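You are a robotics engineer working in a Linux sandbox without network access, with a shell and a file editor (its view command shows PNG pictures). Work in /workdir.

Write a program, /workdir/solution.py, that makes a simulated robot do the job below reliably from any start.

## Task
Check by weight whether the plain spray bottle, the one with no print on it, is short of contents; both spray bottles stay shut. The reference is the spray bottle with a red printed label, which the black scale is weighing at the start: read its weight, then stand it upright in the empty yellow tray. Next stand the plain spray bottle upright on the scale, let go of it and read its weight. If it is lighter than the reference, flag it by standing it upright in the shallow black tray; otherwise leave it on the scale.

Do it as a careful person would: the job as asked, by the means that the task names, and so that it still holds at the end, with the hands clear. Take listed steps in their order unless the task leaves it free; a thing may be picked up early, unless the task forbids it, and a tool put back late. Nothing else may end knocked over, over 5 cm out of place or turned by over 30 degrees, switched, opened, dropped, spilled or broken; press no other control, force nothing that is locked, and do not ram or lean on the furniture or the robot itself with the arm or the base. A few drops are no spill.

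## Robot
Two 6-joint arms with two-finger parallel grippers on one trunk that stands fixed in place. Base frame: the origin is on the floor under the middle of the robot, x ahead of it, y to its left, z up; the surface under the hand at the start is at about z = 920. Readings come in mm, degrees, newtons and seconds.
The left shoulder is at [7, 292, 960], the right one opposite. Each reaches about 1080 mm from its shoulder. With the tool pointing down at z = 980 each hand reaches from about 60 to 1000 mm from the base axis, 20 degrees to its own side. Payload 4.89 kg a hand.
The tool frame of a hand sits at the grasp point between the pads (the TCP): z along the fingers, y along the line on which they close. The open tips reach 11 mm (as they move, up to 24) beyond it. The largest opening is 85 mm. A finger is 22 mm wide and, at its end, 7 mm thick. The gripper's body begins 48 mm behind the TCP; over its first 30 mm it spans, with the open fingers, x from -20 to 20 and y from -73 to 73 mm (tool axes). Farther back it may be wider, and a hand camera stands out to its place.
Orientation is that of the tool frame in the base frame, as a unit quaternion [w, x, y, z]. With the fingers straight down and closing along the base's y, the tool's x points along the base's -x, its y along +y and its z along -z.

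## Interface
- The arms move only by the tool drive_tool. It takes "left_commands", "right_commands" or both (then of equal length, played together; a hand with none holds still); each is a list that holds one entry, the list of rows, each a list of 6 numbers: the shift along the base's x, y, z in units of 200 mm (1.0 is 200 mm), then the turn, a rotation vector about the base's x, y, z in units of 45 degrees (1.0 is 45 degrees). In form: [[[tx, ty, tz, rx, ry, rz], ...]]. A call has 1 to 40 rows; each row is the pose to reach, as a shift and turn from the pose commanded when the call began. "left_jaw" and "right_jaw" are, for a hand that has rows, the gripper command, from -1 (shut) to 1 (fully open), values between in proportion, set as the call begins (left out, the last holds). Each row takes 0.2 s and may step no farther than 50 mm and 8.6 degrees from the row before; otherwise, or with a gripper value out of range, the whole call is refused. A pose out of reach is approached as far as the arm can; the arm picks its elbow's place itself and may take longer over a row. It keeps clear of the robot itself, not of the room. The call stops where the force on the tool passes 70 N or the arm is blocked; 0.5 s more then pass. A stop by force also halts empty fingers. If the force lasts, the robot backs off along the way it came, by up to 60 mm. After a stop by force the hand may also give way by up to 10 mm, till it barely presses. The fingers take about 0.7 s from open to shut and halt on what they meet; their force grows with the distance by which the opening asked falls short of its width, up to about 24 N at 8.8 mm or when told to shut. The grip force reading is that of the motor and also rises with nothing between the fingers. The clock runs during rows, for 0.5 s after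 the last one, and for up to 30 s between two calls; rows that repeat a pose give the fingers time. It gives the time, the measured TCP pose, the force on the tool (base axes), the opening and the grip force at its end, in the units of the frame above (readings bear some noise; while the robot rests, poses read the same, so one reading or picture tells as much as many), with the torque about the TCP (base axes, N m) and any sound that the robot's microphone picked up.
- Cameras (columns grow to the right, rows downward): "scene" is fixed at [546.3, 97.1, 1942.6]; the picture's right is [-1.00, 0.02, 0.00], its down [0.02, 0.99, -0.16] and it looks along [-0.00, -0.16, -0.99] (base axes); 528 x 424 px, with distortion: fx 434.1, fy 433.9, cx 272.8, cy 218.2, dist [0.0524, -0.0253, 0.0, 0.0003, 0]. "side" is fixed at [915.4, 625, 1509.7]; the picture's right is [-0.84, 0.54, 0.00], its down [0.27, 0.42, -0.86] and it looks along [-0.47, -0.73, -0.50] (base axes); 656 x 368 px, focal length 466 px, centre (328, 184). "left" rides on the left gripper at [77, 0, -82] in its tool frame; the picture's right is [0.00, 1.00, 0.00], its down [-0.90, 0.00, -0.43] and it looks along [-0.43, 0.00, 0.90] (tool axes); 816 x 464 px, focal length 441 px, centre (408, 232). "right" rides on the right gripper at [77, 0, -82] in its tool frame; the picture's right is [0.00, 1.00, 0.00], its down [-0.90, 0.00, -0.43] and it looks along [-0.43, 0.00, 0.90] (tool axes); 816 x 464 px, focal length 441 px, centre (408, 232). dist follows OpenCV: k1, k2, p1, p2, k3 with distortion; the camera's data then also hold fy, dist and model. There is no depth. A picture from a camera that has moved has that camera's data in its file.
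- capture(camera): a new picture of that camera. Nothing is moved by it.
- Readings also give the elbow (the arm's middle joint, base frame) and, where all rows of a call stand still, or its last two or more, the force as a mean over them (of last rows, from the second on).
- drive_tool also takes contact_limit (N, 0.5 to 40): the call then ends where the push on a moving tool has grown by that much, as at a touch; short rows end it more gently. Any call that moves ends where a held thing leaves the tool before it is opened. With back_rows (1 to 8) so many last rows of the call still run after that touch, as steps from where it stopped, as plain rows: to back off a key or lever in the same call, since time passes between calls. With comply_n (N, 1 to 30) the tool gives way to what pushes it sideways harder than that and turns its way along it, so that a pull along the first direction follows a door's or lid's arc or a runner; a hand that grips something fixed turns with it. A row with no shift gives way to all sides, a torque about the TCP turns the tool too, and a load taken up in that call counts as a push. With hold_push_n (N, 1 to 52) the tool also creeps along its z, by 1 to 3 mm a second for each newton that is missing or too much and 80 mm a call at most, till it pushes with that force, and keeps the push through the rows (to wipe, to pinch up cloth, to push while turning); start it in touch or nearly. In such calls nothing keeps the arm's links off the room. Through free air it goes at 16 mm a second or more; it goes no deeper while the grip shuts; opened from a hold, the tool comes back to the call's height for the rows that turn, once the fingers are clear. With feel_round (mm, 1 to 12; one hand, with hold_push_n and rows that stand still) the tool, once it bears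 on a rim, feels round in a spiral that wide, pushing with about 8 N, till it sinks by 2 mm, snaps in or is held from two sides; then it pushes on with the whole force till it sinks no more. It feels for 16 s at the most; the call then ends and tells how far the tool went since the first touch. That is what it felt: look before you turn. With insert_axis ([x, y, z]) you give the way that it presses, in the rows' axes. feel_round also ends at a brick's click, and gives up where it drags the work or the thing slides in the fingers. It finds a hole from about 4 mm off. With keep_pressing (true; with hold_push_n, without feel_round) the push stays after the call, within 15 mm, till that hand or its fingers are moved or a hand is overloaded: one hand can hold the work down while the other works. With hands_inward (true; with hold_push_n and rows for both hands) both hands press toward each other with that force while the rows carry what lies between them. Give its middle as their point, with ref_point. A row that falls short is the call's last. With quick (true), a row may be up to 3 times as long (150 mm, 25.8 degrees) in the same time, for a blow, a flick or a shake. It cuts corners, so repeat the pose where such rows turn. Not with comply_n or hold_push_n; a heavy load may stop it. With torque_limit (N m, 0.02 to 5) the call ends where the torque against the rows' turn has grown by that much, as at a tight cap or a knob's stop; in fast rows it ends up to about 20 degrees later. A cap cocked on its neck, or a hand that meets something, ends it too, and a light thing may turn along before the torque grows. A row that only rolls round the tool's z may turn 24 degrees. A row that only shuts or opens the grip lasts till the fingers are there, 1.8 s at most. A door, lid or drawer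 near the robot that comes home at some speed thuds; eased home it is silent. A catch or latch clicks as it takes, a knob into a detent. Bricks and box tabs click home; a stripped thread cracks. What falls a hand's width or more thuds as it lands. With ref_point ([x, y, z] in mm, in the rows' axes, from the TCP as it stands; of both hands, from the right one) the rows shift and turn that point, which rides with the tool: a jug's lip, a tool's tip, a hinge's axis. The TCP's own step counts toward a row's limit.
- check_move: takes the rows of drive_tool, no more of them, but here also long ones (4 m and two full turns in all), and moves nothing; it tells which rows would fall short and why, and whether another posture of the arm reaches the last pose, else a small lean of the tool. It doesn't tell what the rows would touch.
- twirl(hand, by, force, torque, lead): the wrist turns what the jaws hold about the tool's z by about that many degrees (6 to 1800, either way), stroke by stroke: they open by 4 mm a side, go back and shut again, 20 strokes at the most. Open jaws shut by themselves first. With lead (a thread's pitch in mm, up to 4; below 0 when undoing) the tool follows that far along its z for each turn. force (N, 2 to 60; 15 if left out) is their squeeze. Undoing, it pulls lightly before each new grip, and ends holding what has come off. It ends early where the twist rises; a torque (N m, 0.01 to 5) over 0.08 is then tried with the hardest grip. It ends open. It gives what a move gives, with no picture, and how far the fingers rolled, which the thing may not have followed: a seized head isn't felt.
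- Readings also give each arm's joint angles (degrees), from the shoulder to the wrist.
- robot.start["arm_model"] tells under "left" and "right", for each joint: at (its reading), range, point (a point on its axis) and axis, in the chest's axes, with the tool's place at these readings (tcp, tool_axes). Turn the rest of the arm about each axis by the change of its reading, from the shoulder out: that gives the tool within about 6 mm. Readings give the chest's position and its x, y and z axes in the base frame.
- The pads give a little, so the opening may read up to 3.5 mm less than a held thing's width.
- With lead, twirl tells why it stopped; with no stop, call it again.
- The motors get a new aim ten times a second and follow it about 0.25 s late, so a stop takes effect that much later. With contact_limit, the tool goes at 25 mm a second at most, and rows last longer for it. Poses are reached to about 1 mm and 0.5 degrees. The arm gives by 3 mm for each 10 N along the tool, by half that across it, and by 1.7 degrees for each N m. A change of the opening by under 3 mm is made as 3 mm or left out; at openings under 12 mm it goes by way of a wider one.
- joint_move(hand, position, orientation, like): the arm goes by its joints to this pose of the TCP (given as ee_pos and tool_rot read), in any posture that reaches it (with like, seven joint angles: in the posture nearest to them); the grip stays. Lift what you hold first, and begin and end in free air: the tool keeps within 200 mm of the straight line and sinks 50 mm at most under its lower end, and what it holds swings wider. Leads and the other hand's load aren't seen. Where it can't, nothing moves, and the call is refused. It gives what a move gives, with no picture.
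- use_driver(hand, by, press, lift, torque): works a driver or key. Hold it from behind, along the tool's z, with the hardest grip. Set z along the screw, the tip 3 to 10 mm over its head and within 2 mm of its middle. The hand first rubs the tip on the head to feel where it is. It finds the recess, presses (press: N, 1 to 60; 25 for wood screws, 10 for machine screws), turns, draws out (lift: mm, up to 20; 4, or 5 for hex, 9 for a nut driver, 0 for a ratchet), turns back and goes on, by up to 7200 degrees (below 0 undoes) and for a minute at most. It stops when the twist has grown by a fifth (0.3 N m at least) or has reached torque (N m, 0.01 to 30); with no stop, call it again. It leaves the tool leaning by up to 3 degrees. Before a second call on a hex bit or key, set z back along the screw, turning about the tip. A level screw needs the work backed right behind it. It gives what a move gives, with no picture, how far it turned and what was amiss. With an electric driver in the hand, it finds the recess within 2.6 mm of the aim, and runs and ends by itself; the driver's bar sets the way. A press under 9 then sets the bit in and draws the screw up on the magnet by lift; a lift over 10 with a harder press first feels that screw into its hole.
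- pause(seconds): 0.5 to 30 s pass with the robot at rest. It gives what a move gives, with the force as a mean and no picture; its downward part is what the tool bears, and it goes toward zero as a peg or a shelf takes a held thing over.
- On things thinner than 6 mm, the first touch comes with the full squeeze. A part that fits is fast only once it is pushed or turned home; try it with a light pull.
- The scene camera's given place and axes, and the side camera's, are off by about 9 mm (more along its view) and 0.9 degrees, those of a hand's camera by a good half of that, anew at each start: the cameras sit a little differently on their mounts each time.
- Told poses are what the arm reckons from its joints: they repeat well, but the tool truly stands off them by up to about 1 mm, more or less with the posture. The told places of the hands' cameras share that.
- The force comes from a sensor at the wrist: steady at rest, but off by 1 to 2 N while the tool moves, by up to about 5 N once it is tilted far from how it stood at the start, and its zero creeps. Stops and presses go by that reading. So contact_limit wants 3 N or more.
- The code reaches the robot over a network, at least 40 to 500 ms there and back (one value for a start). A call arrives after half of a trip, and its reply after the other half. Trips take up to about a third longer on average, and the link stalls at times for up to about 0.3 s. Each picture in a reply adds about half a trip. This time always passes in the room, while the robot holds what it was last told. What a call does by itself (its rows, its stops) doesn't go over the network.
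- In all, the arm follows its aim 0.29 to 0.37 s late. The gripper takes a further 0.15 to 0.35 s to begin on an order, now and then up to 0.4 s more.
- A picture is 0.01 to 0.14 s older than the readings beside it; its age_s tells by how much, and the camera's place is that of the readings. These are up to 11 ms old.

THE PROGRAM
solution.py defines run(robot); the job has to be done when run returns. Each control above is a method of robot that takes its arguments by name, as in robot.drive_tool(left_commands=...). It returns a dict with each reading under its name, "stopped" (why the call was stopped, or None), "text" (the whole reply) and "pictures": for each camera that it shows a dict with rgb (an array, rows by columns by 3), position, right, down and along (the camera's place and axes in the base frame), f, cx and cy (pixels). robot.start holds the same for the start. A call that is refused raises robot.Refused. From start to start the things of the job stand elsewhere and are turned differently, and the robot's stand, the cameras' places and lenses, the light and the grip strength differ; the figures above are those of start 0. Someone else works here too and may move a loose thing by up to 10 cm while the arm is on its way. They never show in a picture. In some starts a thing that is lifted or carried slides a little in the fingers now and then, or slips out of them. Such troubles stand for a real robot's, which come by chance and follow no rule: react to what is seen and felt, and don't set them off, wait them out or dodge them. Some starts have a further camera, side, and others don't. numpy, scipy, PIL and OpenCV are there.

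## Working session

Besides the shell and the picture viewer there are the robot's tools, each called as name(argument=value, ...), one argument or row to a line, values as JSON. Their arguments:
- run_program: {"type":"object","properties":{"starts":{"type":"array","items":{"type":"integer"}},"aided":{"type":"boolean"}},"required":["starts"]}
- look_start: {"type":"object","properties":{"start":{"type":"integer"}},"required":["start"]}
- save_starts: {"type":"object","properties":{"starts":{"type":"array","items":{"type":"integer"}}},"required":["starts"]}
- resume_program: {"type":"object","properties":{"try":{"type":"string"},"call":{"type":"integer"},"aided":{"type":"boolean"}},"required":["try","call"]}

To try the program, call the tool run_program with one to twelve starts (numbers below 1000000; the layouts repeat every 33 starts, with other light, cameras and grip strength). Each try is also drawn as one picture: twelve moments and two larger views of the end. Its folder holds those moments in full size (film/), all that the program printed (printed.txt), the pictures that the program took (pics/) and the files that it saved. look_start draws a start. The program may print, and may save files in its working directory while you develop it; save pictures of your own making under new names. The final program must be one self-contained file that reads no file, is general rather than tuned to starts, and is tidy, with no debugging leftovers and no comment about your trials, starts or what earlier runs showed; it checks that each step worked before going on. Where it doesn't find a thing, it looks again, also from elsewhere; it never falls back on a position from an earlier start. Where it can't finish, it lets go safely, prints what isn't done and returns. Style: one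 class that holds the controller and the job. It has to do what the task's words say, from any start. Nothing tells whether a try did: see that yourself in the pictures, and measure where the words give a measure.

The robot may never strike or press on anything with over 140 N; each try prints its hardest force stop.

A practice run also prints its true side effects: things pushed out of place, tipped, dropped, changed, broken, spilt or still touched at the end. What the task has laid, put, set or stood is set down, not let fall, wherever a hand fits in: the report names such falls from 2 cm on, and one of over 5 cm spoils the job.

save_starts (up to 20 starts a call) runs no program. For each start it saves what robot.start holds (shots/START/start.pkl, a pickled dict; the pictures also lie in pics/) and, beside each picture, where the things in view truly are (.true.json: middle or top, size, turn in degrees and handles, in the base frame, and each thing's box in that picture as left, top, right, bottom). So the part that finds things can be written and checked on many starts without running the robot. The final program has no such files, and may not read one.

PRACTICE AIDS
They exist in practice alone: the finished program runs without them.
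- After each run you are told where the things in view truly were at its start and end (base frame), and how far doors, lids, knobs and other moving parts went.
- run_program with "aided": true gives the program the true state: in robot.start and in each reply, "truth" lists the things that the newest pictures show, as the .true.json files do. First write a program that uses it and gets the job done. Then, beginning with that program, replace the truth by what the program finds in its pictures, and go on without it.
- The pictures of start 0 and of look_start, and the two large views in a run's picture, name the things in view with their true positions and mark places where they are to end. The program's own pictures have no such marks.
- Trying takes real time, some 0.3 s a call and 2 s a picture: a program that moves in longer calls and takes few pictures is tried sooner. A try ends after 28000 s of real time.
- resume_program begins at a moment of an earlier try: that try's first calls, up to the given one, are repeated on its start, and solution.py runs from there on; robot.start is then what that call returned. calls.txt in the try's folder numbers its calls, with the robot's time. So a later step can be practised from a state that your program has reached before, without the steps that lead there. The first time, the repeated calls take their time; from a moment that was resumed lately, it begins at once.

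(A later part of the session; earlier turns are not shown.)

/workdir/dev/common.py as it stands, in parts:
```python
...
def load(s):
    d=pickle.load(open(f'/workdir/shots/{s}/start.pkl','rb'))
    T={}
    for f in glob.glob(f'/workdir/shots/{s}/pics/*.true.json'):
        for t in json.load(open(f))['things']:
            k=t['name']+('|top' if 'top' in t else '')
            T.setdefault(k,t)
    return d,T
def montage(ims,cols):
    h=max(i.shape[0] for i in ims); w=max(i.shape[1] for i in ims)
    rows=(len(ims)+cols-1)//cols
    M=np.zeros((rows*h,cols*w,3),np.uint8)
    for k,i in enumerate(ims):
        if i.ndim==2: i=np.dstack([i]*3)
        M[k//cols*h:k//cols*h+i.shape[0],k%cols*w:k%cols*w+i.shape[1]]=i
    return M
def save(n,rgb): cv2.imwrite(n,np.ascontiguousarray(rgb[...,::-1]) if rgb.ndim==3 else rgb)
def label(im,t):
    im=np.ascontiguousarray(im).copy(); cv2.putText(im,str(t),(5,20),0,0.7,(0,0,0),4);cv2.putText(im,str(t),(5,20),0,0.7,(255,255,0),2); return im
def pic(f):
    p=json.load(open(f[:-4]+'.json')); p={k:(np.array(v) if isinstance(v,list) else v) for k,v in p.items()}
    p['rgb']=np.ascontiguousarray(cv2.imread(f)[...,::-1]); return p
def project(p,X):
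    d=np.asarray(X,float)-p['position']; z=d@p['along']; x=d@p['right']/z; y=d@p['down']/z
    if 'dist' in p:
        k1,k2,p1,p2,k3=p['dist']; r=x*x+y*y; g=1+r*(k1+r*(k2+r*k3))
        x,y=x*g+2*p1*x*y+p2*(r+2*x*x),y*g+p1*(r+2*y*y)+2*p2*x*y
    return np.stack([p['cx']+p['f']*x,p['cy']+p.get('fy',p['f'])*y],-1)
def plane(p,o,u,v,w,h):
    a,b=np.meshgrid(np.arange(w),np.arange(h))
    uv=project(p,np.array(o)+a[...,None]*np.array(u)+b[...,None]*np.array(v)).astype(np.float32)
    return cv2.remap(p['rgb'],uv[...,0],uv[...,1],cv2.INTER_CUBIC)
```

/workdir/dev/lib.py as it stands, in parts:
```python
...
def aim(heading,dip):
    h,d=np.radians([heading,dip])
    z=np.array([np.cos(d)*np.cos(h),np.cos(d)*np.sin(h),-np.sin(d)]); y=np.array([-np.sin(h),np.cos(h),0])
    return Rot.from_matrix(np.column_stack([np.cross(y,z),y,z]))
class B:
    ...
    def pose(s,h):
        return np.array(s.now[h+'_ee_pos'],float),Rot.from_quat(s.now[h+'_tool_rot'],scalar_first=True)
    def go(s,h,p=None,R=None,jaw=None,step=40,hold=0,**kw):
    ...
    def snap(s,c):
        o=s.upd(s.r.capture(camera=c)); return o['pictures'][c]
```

```bash
cd /workdir; for d in $(ls -d runs/* | tail -5); do echo $d; cut -c1-200 $d/printed.txt; done
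```

```text
runs/005_start0
pre t 13.2 tcp [ 448. -260. 1135.] rel [109. -15. -86.] yaw -92.0 tilt 1 foot 938.0 F [-2.1, 0.4, 0.3] w 62.4 0.0 None
grip t 20.8 tcp [ 557. -275. 1114.] rel [ -0.  -1. -65.] yaw -92.0 tilt 1 foot 938.0 F [-2.1, 1.4, 0.1] w 45.2 24.1 None
lift t 22.8 tcp [ 557. -275. 1161.] rel [ -1.  -1. -65.] yaw -92.0 tilt 1 foot 985.0 F [-2.1, 1.0, -5.2] w 45.2 23.3 None
carry t 26.4 tcp [ 544.  -38. 1161.] rel [ -0.  -2. -65.] yaw -69.0 tilt 1 foot 985.0 F [-2.5, 0.0, -4.1] w 45.2 24.1 None
carry t 29.7 tcp [ 532.  198. 1161.] rel [  1.  -2. -65.] yaw -68.0 tilt 1 foot 985.0 F [-2.2, 1.6, -4.7] w 45.2 23.7 None
down t 33.8 tcp [ 532.  198. 1102.] rel [  0.  -1. -66.] yaw -68.0 tilt 1 foot 927.0 F [-1.7, 0.5, -2.5] w 45.2 23.4 stopped in row 15 (right hand): the force on the tool changed by as much as was ask
left t 37.7 tcp [ 426.  169. 1122.] rel [107.  27. -85.] yaw -69.0 tilt 0 foot 927.0 F [-2.0, 1.7, 0.5] w 70.9 0.1 None
pre t 43.6 tcp [ 680.  -47. 1120.] rel [103. -37. -86.] yaw -98.0 tilt 0 foot 924.0 F [-1.4, 0.9, 0.2] w 61.6 0.1 None
grip t 51.0 tcp [ 784.  -84. 1100.] rel [ -0.   0. -66.] yaw -98.0 tilt 0 foot 924.0 F [-0.5, 2.2, 0.2] w 43.9 23.1 None
lift t 53.2 tcp [ 783.  -84. 1161.] rel [ -2.   2. -69.] yaw -99.0 tilt 2 foot 980.0 F [-1.1, 1.1, -2.6] w 42.8 21.1 None
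out t 55.5 tcp [ 680.  -47. 1161.] rel [ -2.   3. -69.] yaw -99.0 tilt 2 foot 980.0 F [-1.5, 0.8, -2.5] w 42.8 20.7 None
carry t 58.3 tcp [ 618. -163. 1161.] rel [ -2.   2. -69.] yaw -86.0 tilt 2 foot 981.0 F [-1.6, 1.3, -2.0] w 42.8 20.6 None
carry t 60.9 tcp [ 558. -280. 1161.] rel [ -2.   2. -69.] yaw -86.0 tilt 1 foot 981.0 F [-1.4, 1.1, -1.6] w 42.8 20.7 None
down t 64.2 tcp [ 559. -280. 1120.] rel [ -3.   1. -69.] yaw -86.0 tilt 1 foot 939.0 F [-1.8, 1.5, -1.7] w 42.8 20.4 stopped in row 11 (right hand): the force on the tool changed by as much as was ask
left t 68.3 tcp [ 449. -265. 1139.] rel [105.  -9. -90.] yaw -87.0 tilt 1 foot 938.0 F [-0.7, 1.3, -0.1] w 70.5 0.0 None
runs/005_start1
Traceback (most recent call last):
  File "solution.py", line 49, in run
    L=T('labelled spray bottle'); S=T('bench scale pan|top')
                                    ~^^^^^^^^^^^^^^^^^^^^^^^
  File "solution.py", line 42, in T
    t=b.truth[n]; c=np.array(t.get('centre',t.get('top')))
      ~~~~~~~^^^
KeyError: 'bench scale pan|top'
runs/005_start16
pre t 15.1 tcp [ 500. -212. 1136.] rel [108. -16. -87.] yaw -90.0 tilt 1 foot 938.0 F [0.8, -0.6, 1.4] w 62.1 0.1 None
grip t 23.6 tcp [ 608. -228. 1115.] rel [  0.  -1. -66.] yaw -91.0 tilt 1 foot 938.0 F [0.3, 0.6, 1.7] w 45.2 30.1 None
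lift t 26.2 tcp [ 608. -228. 1161.] rel [ -0.  -1. -66.] yaw -91.0 tilt 1 foot 983.0 F [0.9, 0.0, -4.3] w 45.2 29.4 None
carry t 31.0 tcp [ 620.   34. 1161.] rel [ -0.  -2. -67.] yaw -68.0 tilt 1 foot 983.0 F [0.6, 1.0, -3.6] w 45.2 29.1 None
carry t 34.9 tcp [ 632.  294. 1161.] rel [  0.  -2. -67.] yaw -68.0 tilt 1 foot 983.0 F [0.5, -0.1, -4.1] w 45.2 28.9 None
down t 39.7 tcp [ 632.  294. 1104.] rel [ -0.  -1. -67.] yaw -68.0 tilt 1 foot 926.0 F [0.8, 0.1, -1.7] w 45.2 29.6 stopped in row 14 (right hand): the force on the tool changed by as much as was aske
left t 44.5 tcp [ 526.  265. 1123.] rel [106.  27. -86.] yaw -68.0 tilt 0 foot 926.0 F [0.4, 0.1, 0.8] w 70.8 0.1 None
pre t 51.2 tcp [ 730.    3. 1120.] rel [103. -37. -86.] yaw -98.0 tilt 0 foot 924.0 F [0.1, -0.5, 1.6] w 61.5 0.0 None
grip t 59.5 tcp [ 833.  -35. 1102.] rel [ -0.  -0. -68.] yaw -98.0 tilt 0 foot 924.0 F [1.0, -0.9, 4.5] w 44.1 29.4 None
lift t 62.2 tcp [ 833.  -34. 1158.] rel [ -1.  -0. -68.] yaw -98.0 tilt 1 foot 981.0 F [0.3, -0.3, -1.4] w 44.1 29.9 None
out t 64.9 tcp [ 730.    4. 1159.] rel [  0.  -0. -68.] yaw -98.0 tilt 0 foot 980.0 F [0.7, -1.4, -1.4] w 44.1 29.0 None
carry t 68.7 tcp [ 668. -112. 1160.] rel [ -0.  -0. -68.] yaw -85.0 tilt 1 foot 981.0 F [0.8, 0.1, -0.9] w 44.1 29.2 None
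carry t 71.7 tcp [ 608. -230. 1161.] rel [ -0.  -1. -68.] yaw -85.0 tilt 1 foot 983.0 F [0.6, 0.1, -1.4] w 44.1 29.6 None
down t 75.6 tcp [ 608. -231. 1117.] rel [ -0.  -0. -68.] yaw -85.0 tilt 1 foot 939.0 F [0.7, 0.3, 1.1] w 44.1 30.0 stopped in row 11 (right hand): the force on the tool changed by as much as was asked
left t 80.3 tcp [ 499. -215. 1137.] rel [109. -16. -88.] yaw -85.0 tilt 1 foot 938.0 F [0.6, -0.1, 1.3] w 70.5 0.1 None
runs/005_start33
pre t 10.3 tcp [ 448. -260. 1135.] rel [109. -15. -86.] yaw -92.0 tilt 1 foot 938.0 F [-0.2, -1.5, 0.3] w 62.1 0.0 None
grip t 17.2 tcp [ 557. -275. 1115.] rel [ -0.  -0. -66.] yaw -92.0 tilt 1 foot 938.0 F [-0.7, -1.6, 0.0] w 45.2 19.8 None
lift t 19.5 tcp [ 556. -275. 1161.] rel [ -0.   2. -94.] yaw -91.0 tilt 1 foot 956.0 F [-0.2, -0.6, -5.2] w 44.4 19.5 None
carry t 22.4 tcp [ 544.  -38. 1161.] rel [ -2.   1. -94.] yaw -68.0 tilt 1 foot 957.0 F [-0.5, -1.8, -5.1] w 44.4 20.2 None
carry t 25.3 tcp [ 532.  198. 1161.] rel [ -2.   1. -94.] yaw -68.0 tilt 1 foot 957.0 F [-0.1, -1.3, -5.4] w 44.4 19.9 None
down t 27.7 tcp [ 532.  198. 1131.] rel [ -2.   1. -94.] yaw -68.0 tilt 1 foot 927.0 F [0.4, 0.8, -3.4] w 44.4 20.0 stopped in row 9 (right hand): the force on the tool changed by as much as was asked
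left t 31.2 tcp [ 426.  170. 1151.] rel [ 105.   30. -114.] yaw -68.0 tilt 0 foot 927.0 F [1.1, -0.6, -0.2] w 69.9 0.1 None
pre t 36.1 tcp [ 680.  -47. 1120.] rel [103. -37. -86.] yaw -98.0 tilt 0 foot 924.0 F [-0.3, -1.6, 1.2] w 62.1 0.0 None
grip t 43.0 tcp [ 783.  -84. 1101.] rel [ -0.   0. -67.] yaw -98.0 tilt 0 foot 924.0 F [0.3, -1.3, 3.2] w 45.2 19.4 None
lift t 44.8 tcp [ 783.  -84. 1160.] rel [ -1.   0. -68.] yaw -98.0 tilt 1 foot 981.0 F [-0.3, -0.7, -2.0] w 44.1 17.1 None
out t 46.6 tcp [ 680.  -46. 1160.] rel [ -0.   0. -67.] yaw -98.0 tilt 1 foot 982.0 F [0.1, -1.8, -1.6] w 44.1 17.6 None
carry t 48.8 tcp [ 618. -163. 1160.] rel [ -2.   0. -68.] yaw -85.0 tilt 1 foot 982.0 F [0.5, -0.3, -2.8] w 44.1 17.3 None
carry t 50.8 tcp [ 558. -280. 1161.] rel [  0.   1. -68.] yaw -86.0 tilt 1 foot 983.0 F [0.4, -0.2, -2.3] w 44.1 16.8 None
down t 53.8 tcp [ 558. -280. 1117.] rel [ -0.   0. -67.] yaw -86.0 tilt 1 foot 939.0 F [0.2, -0.4, -1.5] w 44.1 17.6 stopped in row 12 (right hand): the force on the tool changed by as much as was ask
left t 57.3 tcp [ 449. -265. 1137.] rel [108. -14. -88.] yaw -86.0 tilt 1 foot 939.0 F [0.4, -0.7, 0.5] w 70.8 0.0 None
runs/005_start4
pre t 10.1 tcp [ 449. -110. 1136.] rel [109. -16. -87.] yaw -92.0 tilt 1 foot 938.0 F [-2.0, 0.7, 0.7] w 62.3 0.1 None
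grip t 16.9 tcp [ 557. -126. 1115.] rel [  1.  -1. -66.] yaw -92.0 tilt 1 foot 938.0 F [-2.0, 1.4, 0.6] w 45.2 33.4 None
lift t 18.5 tcp [ 558. -126. 1161.] rel [ -0.  -0. -66.] yaw -92.0 tilt 1 foot 984.0 F [-1.5, 0.3, -4.8] w 45.2 34.0 None
carry t 21.3 tcp [ 540.  105. 1161.] rel [ -1.   0. -66.] yaw -69.0 tilt 1 foot 984.0 F [-1.8, -0.2, -3.2] w 45.2 34.0 None
carry t 24.1 tcp [ 521.  335. 1160.] rel [  0.  -0. -66.] yaw -69.0 tilt 1 foot 983.0 F [-1.8, 0.1, -3.7] w 45.2 33.9 None
down t 27.7 tcp [ 521.  335. 1103.] rel [ -0.   0. -66.] yaw -69.0 tilt 1 foot 926.0 F [-1.6, 1.0, -0.3] w 45.2 33.3 stopped in row 15 (right hand): the force on the tool changed by as much as was ask
left t 31.1 tcp [ 416.  306. 1123.] rel [106.  26. -86.] yaw -69.0 tilt 0 foot 927.0 F [-1.1, 0.6, 1.3] w 70.7 0.1 None
pre t 35.3 tcp [ 679.  103. 1120.] rel [104. -37. -86.] yaw -98.0 tilt 0 foot 924.0 F [-2.5, 0.4, 0.4] w 61.6 0.1 None
grip t 42.1 tcp [ 783.   66. 1102.] rel [  0.   0. -68.] yaw -98.0 tilt 0 foot 924.0 F [-1.9, 0.2, 2.4] w 44.1 33.2 None
lift t 43.7 tcp [ 783.   67. 1160.] rel [ -0.   0. -68.] yaw -98.0 tilt 1 foot 981.0 F [-2.0, 0.7, -1.9] w 44.1 33.5 None
out t 45.4 tcp [ 680.  104. 1160.] rel [ -2.   0. -68.] yaw -98.0 tilt 1 foot 981.0 F [-1.0, 0.6, -2.0] w 44.1 33.4 None
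carry t 47.5 tcp [ 618.  -13. 1160.] rel [ -0.   0. -67.] yaw -86.0 tilt 1 foot 982.0 F [-1.5, 1.7, -1.3] w 44.1 32.8 None
carry t 49.5 tcp [ 558. -130. 1161.] rel [ -0.   0. -67.] yaw -86.0 tilt 1 foot 983.0 F [-1.6, 0.8, -1.6] w 44.1 33.3 None
down t 52.5 tcp [ 558. -130. 1117.] rel [ -1.  -0. -67.] yaw -86.0 tilt 1 foot 939.0 F [-2.0, 1.3, 1.0] w 44.1 32.7 stopped in row 12 (right hand): the force on the tool changed by as much as was aske
left t 55.8 tcp [ 449. -114. 1136.] rel [108. -14. -88.] yaw -86.0 tilt 1 foot 938.0 F [-1.7, 1.1, 1.0] w 70.3 0.1 None
```

```bash
cd /workdir; sed -e 's/^        print(h,.*$/        s.last=o/' dev/lib.py > solution.py; cat >> solution.py <<'E'
def jaw(w): return w/85*2-1
def run(robot):
    b=B(robot); n='labelled spray bottle'; log=open('log.txt','w')
    def T(tag=None):
        st=b.last['stopped']
        t=b.truth[n]; c=np.array(t['centre'])
        p=np.array(b.now['right_ee_pos'])
        if tag: print(tag,'t',b.now['clock'],'rel',(c-p).round(),'yaw',t.get('yaw'),'tilt',t.get('tilt'),'foot',t.get('foot_top_z')[0],'F',b.now['right_contact_force'],'w',b.now['right_gripper_width'],b.now['right_finger_force'],st and st[:90],file=log,flush=True)
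        return c
    for h in ('left','right'):
        p,R=b.pose(h); b.go(h,[p[0],p[1],1310])
    b.go('left',[300,480,1310])
    S=T(); 
    b.go('right',[S[0]-160,S[1],1310])
    def fwd(h): return np.array([np.cos(np.radians(h)),np.sin(np.radians(h)),0])
    h=-3
    for k in range(8):
        H=[176,213][k%2]
        c=T(); g=c+[0,0,H-110]
        b.go('right',g-80*fwd(h),aim(h,[25.5,20][k%2]),jaw=jaw([62,54][k%2])); b.snap('right')
        if b.truth[n]['tilt']>20: break
        c=T(); g=c+[0,0,H-110]
        b.go('right',g,step=15); T(f'at{H}')
        b.go('right',jaw=-1,hold=3); T('grip')
        if k==1: b.snap('right')
        b.go('right',g+[0,0,60],step=15); T('lift')
        for d in (100,0):
            b.go('right',g+[0,d,60],step=25); T('carry')
        b.go('right',[S[0],S[1],939+160],contact_limit=4,step=5); T('down')
        b.go('right',jaw=jaw([62,54][k%2]),hold=3)
        p,R=b.pose('right'); b.go('right',p-80*fwd(h)); T('left')
E
cat > dev/show.sh <<'E'
for d in $(ls -d /workdir/runs/* | tail -$1); do echo $d; cat $d/log.txt | cut -c1-${2:-130}; done
E
```

```text
(no output)
```

run_program(
  starts=[33,0],
  aided=true,
)

```text
start 33: the program crashed; ended at 120 s after 73 calls; force stops 0; side effects: spray water is still touched; picture: runs/006_start33/film.png
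truly, at the start (base frame, mm): labelled spray bottle middle [557.0, -275.0, 1049.0], turned -92.0 degrees; finished parts tray top [532.0, 198.0, 925.0], turned 64.0 degrees; plain spray bottle middle [783.0, -84.0, 1034.0], turned -98.0 degrees; bench scale pan top [558.0, -280.0, 939.0], turned -90.0 degrees; draining tray top [553.0, -72.0, 925.0], turned -96.0 degrees; spray head middle [557.0, -252.0, 1083.0], turned -92.0 degrees; labelled spray bottle trigger middle [558.0, -228.0, 1184.0], turned to -0.0 degrees (shut 0.0, open 20.0); bench scale tare button middle [454.0, -334.0, 941.0], slid to -0.0 (shut 0.0, open 2.0); stained paper towel middle [550.0, 113.0, 923.0], its own corners [[421.0, 258.0, 923.0], [410.0, -21.0, 923.0], [679.0, -31.0, 923.0], [688.0, 249.0, 923.0]], 100% lying open; finished parts tray middle [532.0, 198.0, 933.0], turned 64.0 degrees; bench scale middle [540.0, -280.0, 930.0], turned -90.0 degrees; silicone mat middle [568.0, 153.0, 921.0], its own corners [[420.0, 393.0, 921.0], [404.0, -76.0, 921.0], [716.0, -87.0, 921.0], [732.0, 382.0, 921.0]], 100% lying open; draining tray middle [553.0, -72.0, 932.0], turned -96.0 degrees; long paper towel middle [570.0, -331.0, 923.0], its own corners [[438.0, -94.0, 923.0], [418.0, -557.0, 923.0], [703.0, -568.0, 923.0], [722.0, -106.0, 923.0]], 100% lying open; silicone mat middle [566.0, -334.0, 921.0], its own corners [[421.0, -79.0, 921.0], [403.0, -577.0, 921.0], [711.0, -587.0, 921.0], [728.0, -91.0, 921.0]], 100% lying open; plain spray bottle trigger middle [789.0, -40.0, 1169.0], turned to -0.0 degrees (shut 0.0, open 20.0)
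truly, at the end (base frame, mm): labelled spray bottle middle [345.0, -237.0, 1080.0], turned -108.0 degrees; finished parts tray top [532.0, 198.0, 925.0], turned 64.0 degrees; plain spray bottle middle [783.0, -84.0, 1034.0], turned -98.0 degrees; bench scale pan top [557.0, -279.0, 939.0], turned -90.0 degrees; draining tray top [554.0, -72.0, 925.0], turned -96.0 degrees; spray head middle [351.0, -216.0, 1115.0], turned -108.0 degrees; labelled spray bottle trigger middle [353.0, -195.0, 1216.0], turned to -0.0 degrees (shut 0.0, open 20.0); bench scale tare button middle [453.0, -334.0, 941.0], slid to -0.0 (shut 0.0, open 2.0); bench scale middle [539.0, -280.0, 930.0], turned -90.0 degrees; silicone mat middle [564.0, -334.0, 921.0], its own corners [[425.0, -80.0, 921.0], [406.0, -576.0, 921.0], [711.0, -578.0, 921.0], [724.0, -103.0, 921.0]], 100% lying open; long paper towel middle [571.0, -331.0, 924.0], its own corners [[441.0, -94.0, 923.0], [421.0, -556.0, 923.0], [706.0, -561.0, 923.0], [725.0, -120.0, 922.0]], 100% lying open; draining tray middle [554.0, -72.0, 932.0], turned -96.0 degrees; creased paper towel middle [575.0, -505.0, 928.0], its own corners [[464.0, -447.0, 923.0], [539.0, -626.0, 928.0], [685.0, -562.0, 923.0], [612.0, -387.0, 939.0]], 97% lying open; wrapped printer print key middle [723.0, -384.0, 993.0], slid to -0.0 (shut 0.0, open 2.0); wrapped printer arm key middle [726.0, -405.0, 993.0], slid to -0.0 (shut 0.0, open 2.0); hex key middle [500.0, 460.0, 922.0], turned -10.0 degrees
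truly, parts that move: labelled spray bottle trigger turns from 0 (shut) to 20 (open) degrees: -0 at the start, -0 to -0 on the way, -0 at the end; bench scale tare button slides from 0 (shut) to 2 (open) mm: -0 at the start, -0 to -0 on the way, -0 at the end; plain spray bottle trigger turns from 0 (shut) to 20 (open) degrees: -0 at the start, -0 to -0 on the way, -0 at the end; wrapped printer hood turns from 0 (shut) to 84 (open) degrees: -0 at the start, -0 to -0 on the way, -0 at the end; wrapped printer print key slides from 0 (shut) to 2 (open) mm: -0 at the start, -0 to -0 on the way, -0 at the end; wrapped printer arm key slides from 0 (shut) to 2 (open) mm: -0 at the start, -0 to -0 on the way, -0 at the end; wrapped printer confirm key slides from 0 (shut) to 2 (open) mm: -0 at the start, -0 to -0 on the way, -0 at the end
Traceback (most recent call last):
  File "solution.py", line 62, in run
    b.go('right',[S[0],S[1],939+160],contact_limit=4,step=5); T('down')
    ~~~~^^^^^^^^^^^^^^^^^^^^^^^^^^^^^^^^^^^^^^^^^^^^^^^^^^^^
  File "solution.py", line 29, in go
    o=s.upd(s.r.drive_tool(**kw))
            ~~~~~~~~~~~~~~^^^^^^
Refused: the rows must be a list of 1 to 40 entries

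start 0: the program crashed; ended at 97 s after 53 calls; force stops 0; side effects: spray water is still touched; picture: runs/006_start0/film.png
truly, at the start (base frame, mm): labelled spray bottle middle [557.0, -275.0, 1049.0], turned -92.0 degrees; finished parts tray top [532.0, 198.0, 925.0], turned 64.0 degrees; plain spray bottle middle [783.0, -84.0, 1034.0], turned -98.0 degrees; bench scale pan top [558.0, -280.0, 939.0], turned -90.0 degrees; draining tray top [553.0, -72.0, 925.0], turned -96.0 degrees; spray head middle [557.0, -252.0, 1083.0], turned -92.0 degrees; labelled spray bottle trigger middle [558.0, -228.0, 1184.0], turned to -0.0 degrees (shut 0.0, open 20.0); stained paper towel middle [550.0, 113.0, 923.0], its own corners [[421.0, 258.0, 923.0], [410.0, -21.0, 923.0], [679.0, -31.0, 923.0], [688.0, 249.0, 923.0]], 100% lying open; finished parts tray middle [532.0, 198.0, 933.0], turned 64.0 degrees; silicone mat middle [568.0, 153.0, 921.0], its own corners [[420.0, 393.0, 921.0], [404.0, -76.0, 921.0], [716.0, -87.0, 921.0], [732.0, 382.0, 921.0]], 100% lying open; bench scale tare button middle [454.0, -334.0, 941.0], slid to -0.0 (shut 0.0, open 2.0); bench scale middle [540.0, -280.0, 930.0], turned -90.0 degrees; draining tray middle [553.0, -72.0, 932.0], turned -96.0 degrees; long paper towel middle [570.0, -331.0, 923.0], its own corners [[438.0, -94.0, 923.0], [418.0, -557.0, 923.0], [703.0, -568.0, 923.0], [722.0, -106.0, 923.0]], 100% lying open; silicone mat middle [566.0, -334.0, 921.0], its own corners [[421.0, -79.0, 921.0], [403.0, -577.0, 921.0], [711.0, -587.0, 921.0], [728.0, -91.0, 921.0]], 100% lying open; wrapped printer print key middle [723.0, -384.0, 993.0], slid to -0.0 (shut 0.0, open 2.0)
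truly, at the end (base frame, mm): labelled spray bottle middle [348.0, -229.0, 1080.0], turned -111.0 degrees; finished parts tray top [532.0, 198.0, 925.0], turned 64.0 degrees; plain spray bottle middle [783.0, -84.0, 1034.0], turned -98.0 degrees; bench scale pan top [561.0, -277.0, 939.0], turned -89.0 degrees; draining tray top [553.0, -72.0, 925.0], turned -97.0 degrees; spray head middle [352.0, -208.0, 1115.0], turned -111.0 degrees; labelled spray bottle trigger middle [346.0, -188.0, 1217.0], turned to -0.0 degrees (shut 0.0, open 20.0); bench scale tare button middle [458.0, -335.0, 941.0], slid to -0.0 (shut 0.0, open 2.0); bench scale middle [543.0, -278.0, 930.0], turned -89.0 degrees; silicone mat middle [565.0, -333.0, 921.0], its own corners [[423.0, -79.0, 921.0], [406.0, -576.0, 921.0], [711.0, -581.0, 921.0], [726.0, -98.0, 921.0]], 100% lying open; long paper towel middle [573.0, -329.0, 923.0], its own corners [[441.0, -93.0, 925.0], [422.0, -554.0, 923.0], [707.0, -564.0, 923.0], [724.0, -120.0, 923.0]], 100% lying open; draining tray middle [553.0, -72.0, 932.0], turned -97.0 degrees; creased paper towel middle [580.0, -509.0, 927.0], its own corners [[474.0, -444.0, 923.0], [535.0, -627.0, 929.0], [686.0, -575.0, 923.0], [624.0, -392.0, 927.0]], 97% lying open; wrapped printer print key middle [723.0, -384.0, 993.0], slid to -0.0 (shut 0.0, open 2.0); wrapped printer arm key middle [726.0, -405.0, 993.0], slid to -0.0 (shut 0.0, open 2.0); hex key middle [500.0, 460.0, 922.0], turned -10.0 degrees
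truly, parts that move: labelled spray bottle trigger turns from 0 (shut) to 20 (open) degrees: -0 at the start, -0 to -0 on the way, -0 at the end; bench scale tare button slides from 0 (shut) to 2 (open) mm: -0 at the start, -0 to -0 on the way, -0 at the end; wrapped printer print key slides from 0 (shut) to 2 (open) mm: -0 at the start, -0 to -0 on the way, -0 at the end; wrapped printer hood turns from 0 (shut) to 84 (open) degrees: -0 at the start, -0 to -0 on the way, -0 at the end; wrapped printer arm key slides from 0 (shut) to 2 (open) mm: -0 at the start, -0 to -0 on the way, -0 at the end; wrapped printer confirm key slides from 0 (shut) to 2 (open) mm: -0 at the start, -0 to -0 on the way, -0 at the end; plain spray bottle trigger turns from 0 (shut) to 20 (open) degrees: -0 at the start, -0 to -0 on the way, -0 at the end
Traceback (most recent call last):
  File "solution.py", line 62, in run
    b.go('right',[S[0],S[1],939+160],contact_limit=4,step=5); T('down')
    ~~~~^^^^^^^^^^^^^^^^^^^^^^^^^^^^^^^^^^^^^^^^^^^^^^^^^^^^
  File "solution.py", line 29, in go
    o=s.upd(s.r.drive_tool(**kw))
            ~~~~~~~~~~~~~~^^^^^^
Refused: the rows must be a list of 1 to 40 entries
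```

```bash
cd /workdir; bash dev/show.sh 2 105 | grep -v -e '^left' -e '^at' | sed -e 's/F \[.*, \(.*\)\] w/Fz \1 w/' | head -50
```

```text
/workdir/runs/006_start0
grip t 15.0 rel [  0.  -1. -66.] yaw -92.0 tilt 1 foot 939.0 Fz 0.2 w 45.6 23.9 None
lift t 16.8 rel [  0.  -1. -65.] yaw -92.0 tilt 1 foot 999.0 Fz -5.7 w 45.6 23.5 None
carry t 18.7 rel [ -0.  -1. -65.] yaw -91.0 tilt 1 foot 999.0 Fz -5.0 w 45.6 24.1 None
carry t 20.6 rel [ -0.  -1. -66.] yaw -92.0 tilt 1 foot 999.0 Fz -5.1 w 45.6 23.6 None
down t 24.3 rel [  0.  -2. -66.] yaw -92.0 tilt 1 foot 939.0 Fz -3.1 w 45.6 24.1 stopped in r
grip t 34.0 rel [   0.   -1. -107.] yaw -91.0 tilt 1 foot 939.0 Fz 9.1 w 32.8 24.1 None
lift t 36.0 rel [  -6.    8. -117.] yaw -102.0 tilt 5 foot 977.0 Fz -4.3 w 32.8 24.0 None
carry t 37.9 rel [  -6.    8. -118.] yaw -102.0 tilt 5 foot 980.0 Fz -5.0 w 32.8 23.3 None
carry t 39.8 rel [  -6.    8. -117.] yaw -102.0 tilt 5 foot 980.0 Fz -4.9 w 32.8 24.2 None
down t 42.8 rel [  -6.    8. -118.] yaw -102.0 tilt 4 foot 938.0 Fz -3.0 w 32.8 24.0 stopped 
grip t 52.3 rel [  5.  -0. -79.] yaw -110.0 tilt 16 foot 914.0 Fz 21.3 w 42.0 23.6 None
lift t 54.0 rel [  4.  -0. -78.] yaw -110.0 tilt 16 foot 957.0 Fz -5.1 w 42.0 23.4 None
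carry t 55.9 rel [  4.  -0. -79.] yaw -110.0 tilt 15 foot 965.0 Fz -4.4 w 42.0 23.5 None
carry t 57.9 rel [  3.  -1. -78.] yaw -110.0 tilt 15 foot 966.0 Fz -4.5 w 42.0 23.5 None
down t 62.9 rel [  3.  -0. -79.] yaw -110.0 tilt 14 foot 935.0 Fz -3.2 w 42.0 23.4 stopped in
grip t 73.7 rel [  -0.   -2. -107.] yaw -106.0 tilt 0 foot 939.0 Fz 9.3 w 32.4 24.0 None
lift t 75.3 rel [  -6.    9. -118.] yaw -109.0 tilt 5 foot 975.0 Fz -5.7 w 32.4 16.6 None
carry t 77.2 rel [  -5.    7. -118.] yaw -109.0 tilt 4 foot 979.0 Fz -4.9 w 32.4 23.7 None
carry t 79.1 rel [  -6.    8. -119.] yaw -109.0 tilt 5 foot 980.0 Fz -5.0 w 32.4 23.9 None
down t 82.2 rel [  -5.    7. -119.] yaw -109.0 tilt 4 foot 938.0 Fz -2.6 w 32.4 24.1 stopped 
grip t 90.9 rel [  1.  -0. -64.] yaw -110.0 tilt 13 foot 904.0 Fz 0.1 w 46.4 21.1 None
lift t 92.8 rel [ -2.   0. -66.] yaw -111.0 tilt 10 foot 965.0 Fz -5.6 w 46.0 20.6 None
carry t 94.7 rel [ -4.   0. -67.] yaw -111.0 tilt 9 foot 965.0 Fz -4.7 w 45.6 19.8 None
carry t 96.5 rel [ -6.   1. -68.] yaw -111.0 tilt 7 foot 964.0 Fz -4.3 w 45.6 19.0 None
/workdir/runs/006_start33
grip t 12.8 rel [  0.  -0. -66.] yaw -92.0 tilt 1 foot 938.0 Fz 0.5 w 45.5 19.6 None
lift t 14.5 rel [ -0.  -0. -66.] yaw -92.0 tilt 1 foot 998.0 Fz -5.6 w 45.5 20.0 None
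carry t 16.7 rel [ -1.   1. -70.] yaw -92.0 tilt 0 foot 995.0 Fz -4.2 w 44.1 19.2 None
carry t 18.4 rel [ -1.   1. -69.] yaw -92.0 tilt 0 foot 995.0 Fz -4.5 w 44.1 19.3 None
down t 21.9 rel [ -1.   1. -69.] yaw -92.0 tilt 0 foot 939.0 Fz -2.8 w 44.1 20.2 stopped in r
grip t 30.5 rel [  -1.   -1. -107.] yaw -91.0 tilt 1 foot 938.0 Fz 8.8 w 32.8 19.9 None
lift t 32.2 rel [  -2.    0. -107.] yaw -91.0 tilt 1 foot 990.0 Fz -6.2 w 32.8 18.8 None
carry t 33.9 rel [  -2.    0. -107.] yaw -91.0 tilt 1 foot 994.0 Fz -5.0 w 32.8 19.0 None
carry t 35.5 rel [  -2.    1. -107.] yaw -91.0 tilt 1 foot 994.0 Fz -5.0 w 32.8 18.8 None
down t 38.8 rel [  -2.    1. -107.] yaw -91.0 tilt 1 foot 939.0 Fz -3.2 w 32.8 19.4 stopped 
grip t 47.7 rel [ -0.   0. -66.] yaw -91.0 tilt 1 foot 938.0 Fz -0.1 w 45.5 19.4 None
lift t 49.4 rel [  0.  -0. -66.] yaw -91.0 tilt 1 foot 998.0 Fz -6.0 w 45.5 19.6 None
carry t 51.1 rel [  0.   0. -66.] yaw -91.0 tilt 1 foot 999.0 Fz -5.4 w 45.5 19.9 None
carry t 52.9 rel [  0.   0. -66.] yaw -91.0 tilt 1 foot 998.0 Fz -5.2 w 45.5 19.8 None
down t 56.5 rel [  0.  -0. -66.] yaw -91.0 tilt 1 foot 938.0 Fz -2.7 w 45.5 19.6 stopped in r
grip t 65.9 rel [  -2.   -0. -107.] yaw -90.0 tilt 1 foot 938.0 Fz 10.3 w 32.8 19.3 None
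lift t 67.4 rel [  -2.    1. -107.] yaw -90.0 tilt 1 foot 991.0 Fz -5.4 w 32.8 19.9 None
carry t 69.2 rel [  -2.    1. -107.] yaw -90.0 tilt 1 foot 995.0 Fz -5.0 w 32.8 19.5 None
carry t 70.7 rel [  -2.    1. -107.] yaw -90.0 tilt 1 foot 994.0 Fz -5.3 w 32.8 19.6 None
down t 74.0 rel [  -2.    1. -107.] yaw -90.0 tilt 1 foot 939.0 Fz -2.5 w 32.8 20.2 stopped i
grip t 82.4 rel [ -0.   0. -66.] yaw -90.0 tilt 1 foot 938.0 Fz 0.2 w 45.5 19.3 None
lift t 84.2 rel [  1.  -1. -66.] yaw -90.0 tilt 1 foot 998.0 Fz -4.8 w 45.5 19.7 None
carry t 85.7 rel [  0.  -0. -66.] yaw -90.0 tilt 1 foot 998.0 Fz -5.3 w 45.5 19.6 None
carry t 87.4 rel [  0.   0. -66.] yaw -90.0 tilt 1 foot 998.0 Fz -6.0 w 45.5 19.7 None
```

```bash
cd /workdir; tail -17 runs/006_start33/log.txt | cut -c1-170; echo; sed -n '8,17p;29,40p' runs/006_start0/log.txt | cut -c1-120
```

```text
lift t 84.2 rel [  1.  -1. -66.] yaw -90.0 tilt 1 foot 998.0 F [0.8, -1.4, -4.8] w 45.5 19.7 None
carry t 85.7 rel [  0.  -0. -66.] yaw -90.0 tilt 1 foot 998.0 F [-0.1, -1.1, -5.3] w 45.5 19.6 None
carry t 87.4 rel [  0.   0. -66.] yaw -90.0 tilt 1 foot 998.0 F [0.1, -0.7, -6.0] w 45.5 19.7 None
down t 91.0 rel [ -0.   0. -66.] yaw -90.0 tilt 1 foot 938.0 F [0.2, -0.5, -3.2] w 45.5 19.7 stopped in row 15 (right hand): the force on the tool changed by as much as w
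left t 94.3 rel [ 80.  -5. -66.] yaw -90.0 tilt 1 foot 938.0 F [0.8, -0.6, 0.1] w 62.3 0.0 None
at213 t 97.9 rel [  -0.   -1. -103.] yaw -90.0 tilt 1 foot 938.0 F [-0.7, -1.5, 0.0] w 54.5 0.1 None
grip t 99.8 rel [  -2.   -1. -107.] yaw -90.0 tilt 1 foot 939.0 F [1.3, 0.0, 8.9] w 32.8 19.9 None
lift t 101.4 rel [  -7.    9. -119.] yaw -96.0 tilt 5 foot 974.0 F [-0.2, -0.1, -5.3] w 33.1 19.9 None
carry t 103.1 rel [  -6.    9. -119.] yaw -96.0 tilt 5 foot 978.0 F [-0.1, -0.9, -4.9] w 33.1 19.5 None
carry t 104.7 rel [  -7.    9. -119.] yaw -96.0 tilt 5 foot 979.0 F [-0.3, -0.8, -5.3] w 33.1 19.6 None
down t 107.4 rel [  -6.    9. -119.] yaw -96.0 tilt 5 foot 937.0 F [0.6, -0.7, -2.5] w 33.1 19.9 stopped in row 11 (right hand): the force on the tool changed by as much 
left t 110.4 rel [ -23.   20. -117.] yaw -93.0 tilt 10 foot 936.0 F [0.1, -0.8, -1.2] w 53.9 0.4 None
at176 t 113.2 rel [ -3.   2. -80.] yaw -109.0 tilt 11 foot 906.0 F [-10.9, -4.7, 27.6] w 62.1 0.0 None
grip t 115.1 rel [ -5.   1. -72.] yaw -109.0 tilt 10 foot 907.0 F [-3.6, -3.3, 8.8] w 43.2 17.4 None
lift t 116.7 rel [-15.   1. -72.] yaw -109.0 tilt 3 foot 965.0 F [-0.6, -1.3, -5.1] w 44.1 15.0 None
carry t 118.4 rel [-16.   1. -72.] yaw -109.0 tilt 3 foot 967.0 F [-0.3, -1.6, -4.9] w 44.1 14.6 None
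carry t 120.1 rel [-16.   2. -72.] yaw -108.0 tilt 3 foot 968.0 F [0.3, -0.7, -4.8] w 44.1 15.0 None

at213 t 31.7 rel [  -0.   -1. -103.] yaw -92.0 tilt 1 foot 938.0 F [-2.0, 1.4, 0.3] w 54.0 0.1 None
grip t 34.0 rel [   0.   -1. -107.] yaw -91.0 tilt 1 foot 939.0 F [-0.6, 1.3, 9.1] w 32.8 24.1 None
lift t 36.0 rel [  -6.    8. -117.] yaw -102.0 tilt 5 foot 977.0 F [-1.6, 1.1, -4.3] w 32.8 24.0 None
carry t 37.9 rel [  -6.    8. -118.] yaw -102.0 tilt 5 foot 980.0 F [-2.0, 1.2, -5.0] w 32.8 23.3 None
carry t 39.8 rel [  -6.    8. -117.] yaw -102.0 tilt 5 foot 980.0 F [-1.6, 1.5, -4.9] w 32.8 24.2 None
down t 42.8 rel [  -6.    8. -118.] yaw -102.0 tilt 4 foot 938.0 F [-1.9, 1.2, -3.0] w 32.8 24.0 stopped in row 11 (righ
left t 46.1 rel [ -24.   17. -116.] yaw -96.0 tilt 9 foot 937.0 F [-1.8, 1.4, -1.3] w 54.9 0.0 None
at176 t 50.0 rel [  3.  -1. -78.] yaw -110.0 tilt 15 foot 915.0 F [-17.1, -1.9, 29.1] w 62.8 0.2 None
grip t 52.3 rel [  5.  -0. -79.] yaw -110.0 tilt 16 foot 914.0 F [-8.3, 1.8, 21.3] w 42.0 23.6 None
lift t 54.0 rel [  4.  -0. -78.] yaw -110.0 tilt 16 foot 957.0 F [-2.3, 1.0, -5.1] w 42.0 23.4 None
at176 t 88.9 rel [  4.   1. -76.] yaw -110.0 tilt 15 foot 903.0 F [-15.6, -4.0, 30.2] w 62.4 0.1 None
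grip t 90.9 rel [  1.  -0. -64.] yaw -110.0 tilt 13 foot 904.0 F [-2.0, 0.3, 0.1] w 46.4 21.1 None
lift t 92.8 rel [ -2.   0. -66.] yaw -111.0 tilt 10 foot 965.0 F [-2.1, 0.8, -5.6] w 46.0 20.6 None
carry t 94.7 rel [ -4.   0. -67.] yaw -111.0 tilt 9 foot 965.0 F [-1.4, 1.1, -4.7] w 45.6 19.8 None
carry t 96.5 rel [ -6.   1. -68.] yaw -111.0 tilt 7 foot 964.0 F [-1.8, 1.0, -4.3] w 45.6 19.0 None
```

View /workdir/runs/006_start33/film.png

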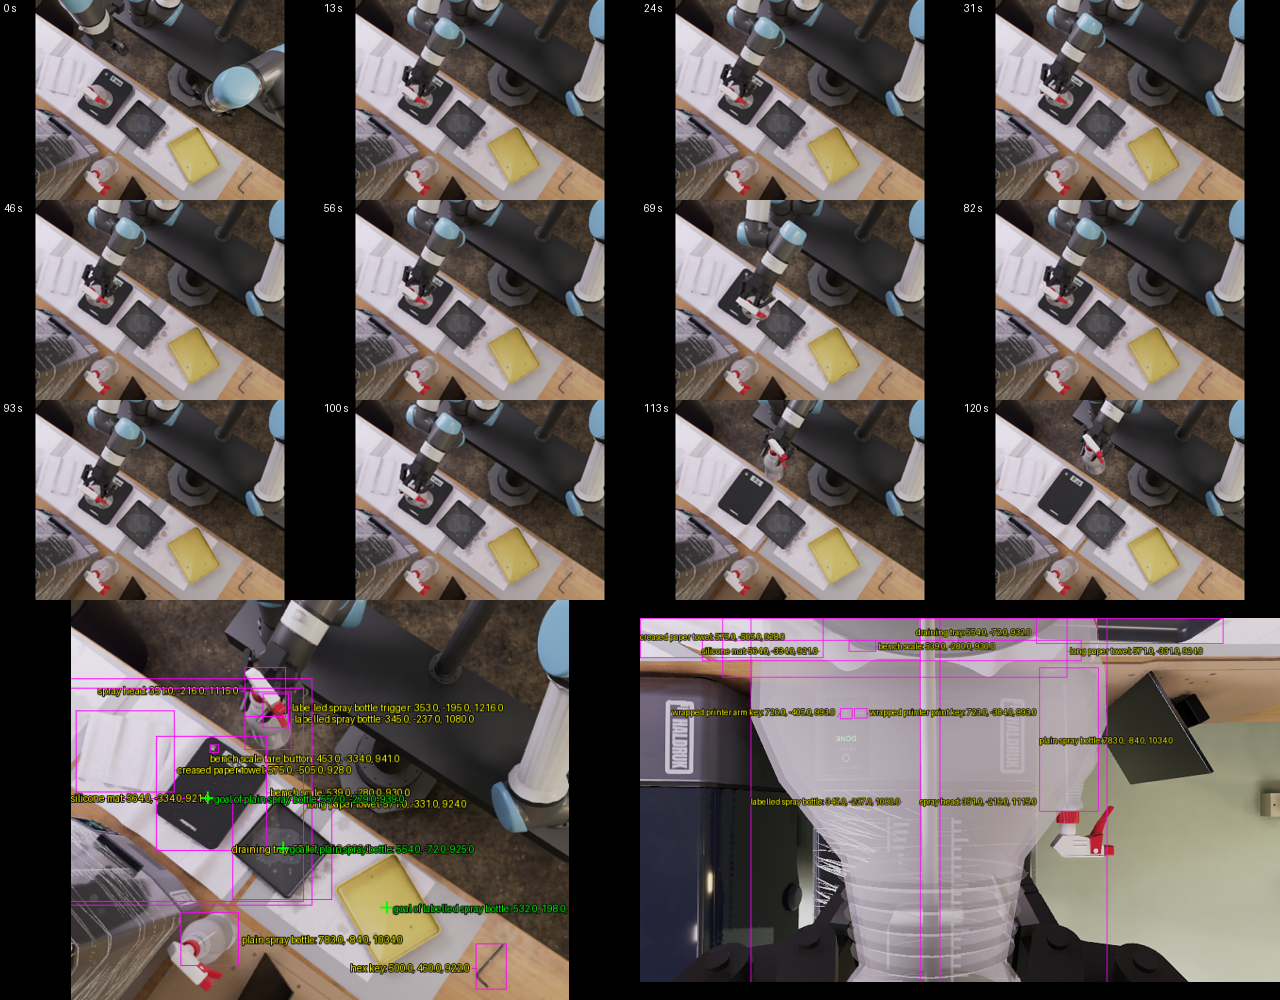

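```bash
cd /workdir/dev; ls ../runs/006_start33/film | tr '\n' ' '; python3 -c "
from common import *
ims=[]
def disp(p,S): return plane(p,[S[0]-86+20,S[1]+45,940],[0,-.5,0],[-.5,0,0],180,80)
for s in (0,4,16,33):
    S=load(s)[1]['bench scale']['centre']
    for f in sorted(glob.glob(f'../runs/005_start{s}/pics/*right.png')): ims.append(label(disp(pic(f),S),f'{s}:{f[-13:-10]}'))
for s in range(40):
    d,T=load(s); S=T['bench scale']['centre']; p=d['pictures']['right']
    uv=project(p,[S[0]-86,S[1],940])
    if uv[1]<10: p=d['pictures']['scene']
    ims.append(label(disp(p,S),s))
p=pic('../runs/006_start33/pics/000_scene.png')
for f in sorted(glob.glob('../runs/006_start33/film/*')):
    im=cv2.imread(f)
    if im is not None and im.shape==p['rgb'].shape: p['rgb']=im[...,::-1].copy(); ims.append(label(disp(p,[540,-280]),f[-10:-4]))
save('m0.png',montage(ims,9))
"
```

```text
00_0s.png 01_13s.png 02_24s.png 03_31s.png 04_46s.png 05_56s.png 06_69s.png 07_82s.png 08_93s.png 09_100s.png 10_113s.png 11_120s.png 
```

View /workdir/dev/m0.png

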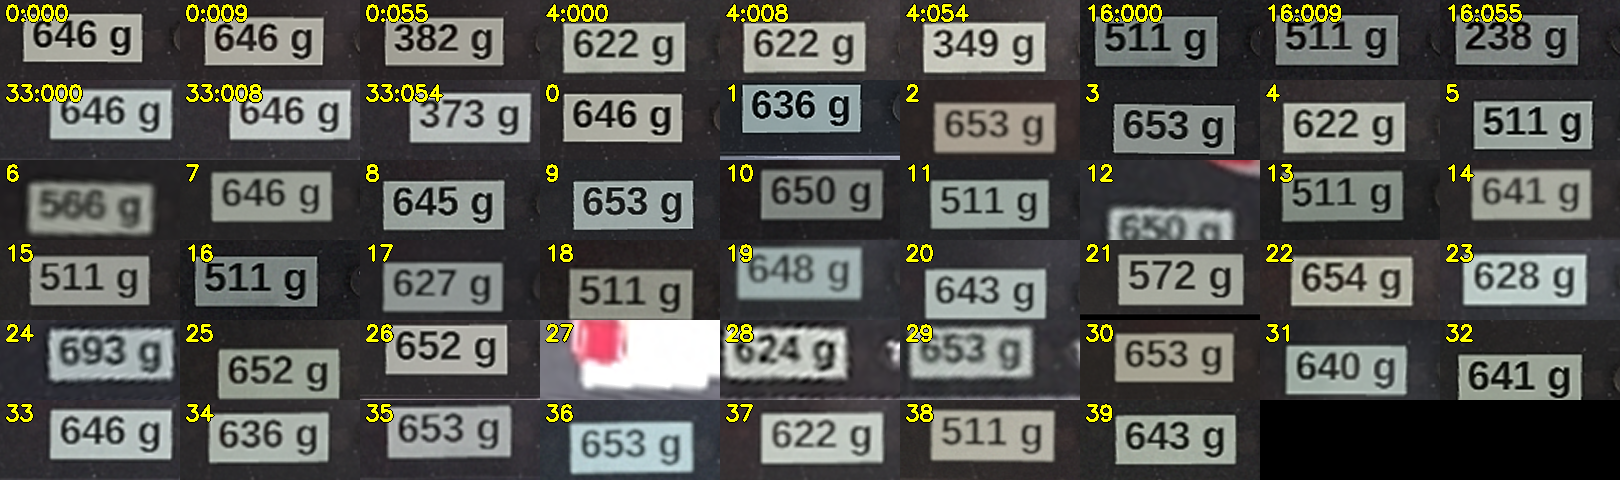

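```bash
cd /workdir; sed -e 's/^        print(h,.*$/        s.last=o/' dev/lib.py > solution.py; cat >> solution.py <<'E'
def jaw(w): return w/85*2-1
def run(robot):
    b=B(robot); n='labelled spray bottle'; log=open('log.txt','w')
    def T(tag=None):
        st=b.last['stopped']
        t=b.truth[n]; c=np.array(t['centre'])
        p=np.array(b.now['right_ee_pos'])
        if tag: print(tag,'rel',(c-p).round(),'yaw',t.get('yaw'),'tilt',t.get('tilt'),'foot',t.get('foot_top_z')[0],'Fz',b.now['right_contact_force'][2],'w',b.now['right_gripper_width'],b.now['right_finger_force'],st and st[:9],file=log,flush=True)
        return c
    for h in ('left','right'):
        p,R=b.pose(h); b.go(h,[p[0],p[1],1310])
    b.go('left',[300,480,1310])
    S=T(); 
    b.go('right',[S[0]-160,S[1],1310])
    def fwd(h): return np.array([np.cos(np.radians(h)),np.sin(np.radians(h)),0])
    for k in range(6):
        H=218; dip=[8,15][k%2]; h=b.truth[n]['yaw']+90-8
        h=max(h,-25)
        c=T(); g=c+[0,0,H-110]
        b.go('right',g-90*fwd(h)+[0,0,20],aim(h,dip),jaw=jaw(54)); 
        if k<2: b.snap('right')
        c=T(); g=c+[0,0,H-110]
        if b.truth[n]['tilt']>4: break
        b.go('right',g-45*fwd(h))
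        if k<2: b.snap('right')
        b.go('right',g,step=15); T(f'at{dip}')
        if k<2: b.snap('right')
        b.go('right',jaw=-1,hold=3); T('grip')
        if k<2: b.snap('right')
        b.go('right',g+[0,0,40],step=15); T('lift')
        b.go('right',g+[0,120,40],step=25); b.go('right',g+[0,0,40],aim(-5,dip),step=25); T('carry'); h=-5
        b.snap('right')
        b.go('right',[g[0],g[1],939+205],contact_limit=4,step=5); T('down')
        b.go('right',jaw=jaw(43),hold=2); T('loose')
        b.go('right',[g[0],g[1],939+216],step=5); T('sunk')
        b.go('right',jaw=jaw(54),hold=2); T('open')
        p,R=b.pose('right'); b.go('right',p-80*fwd(h),step=15); T('left')
E
```

```text
(no output)
```

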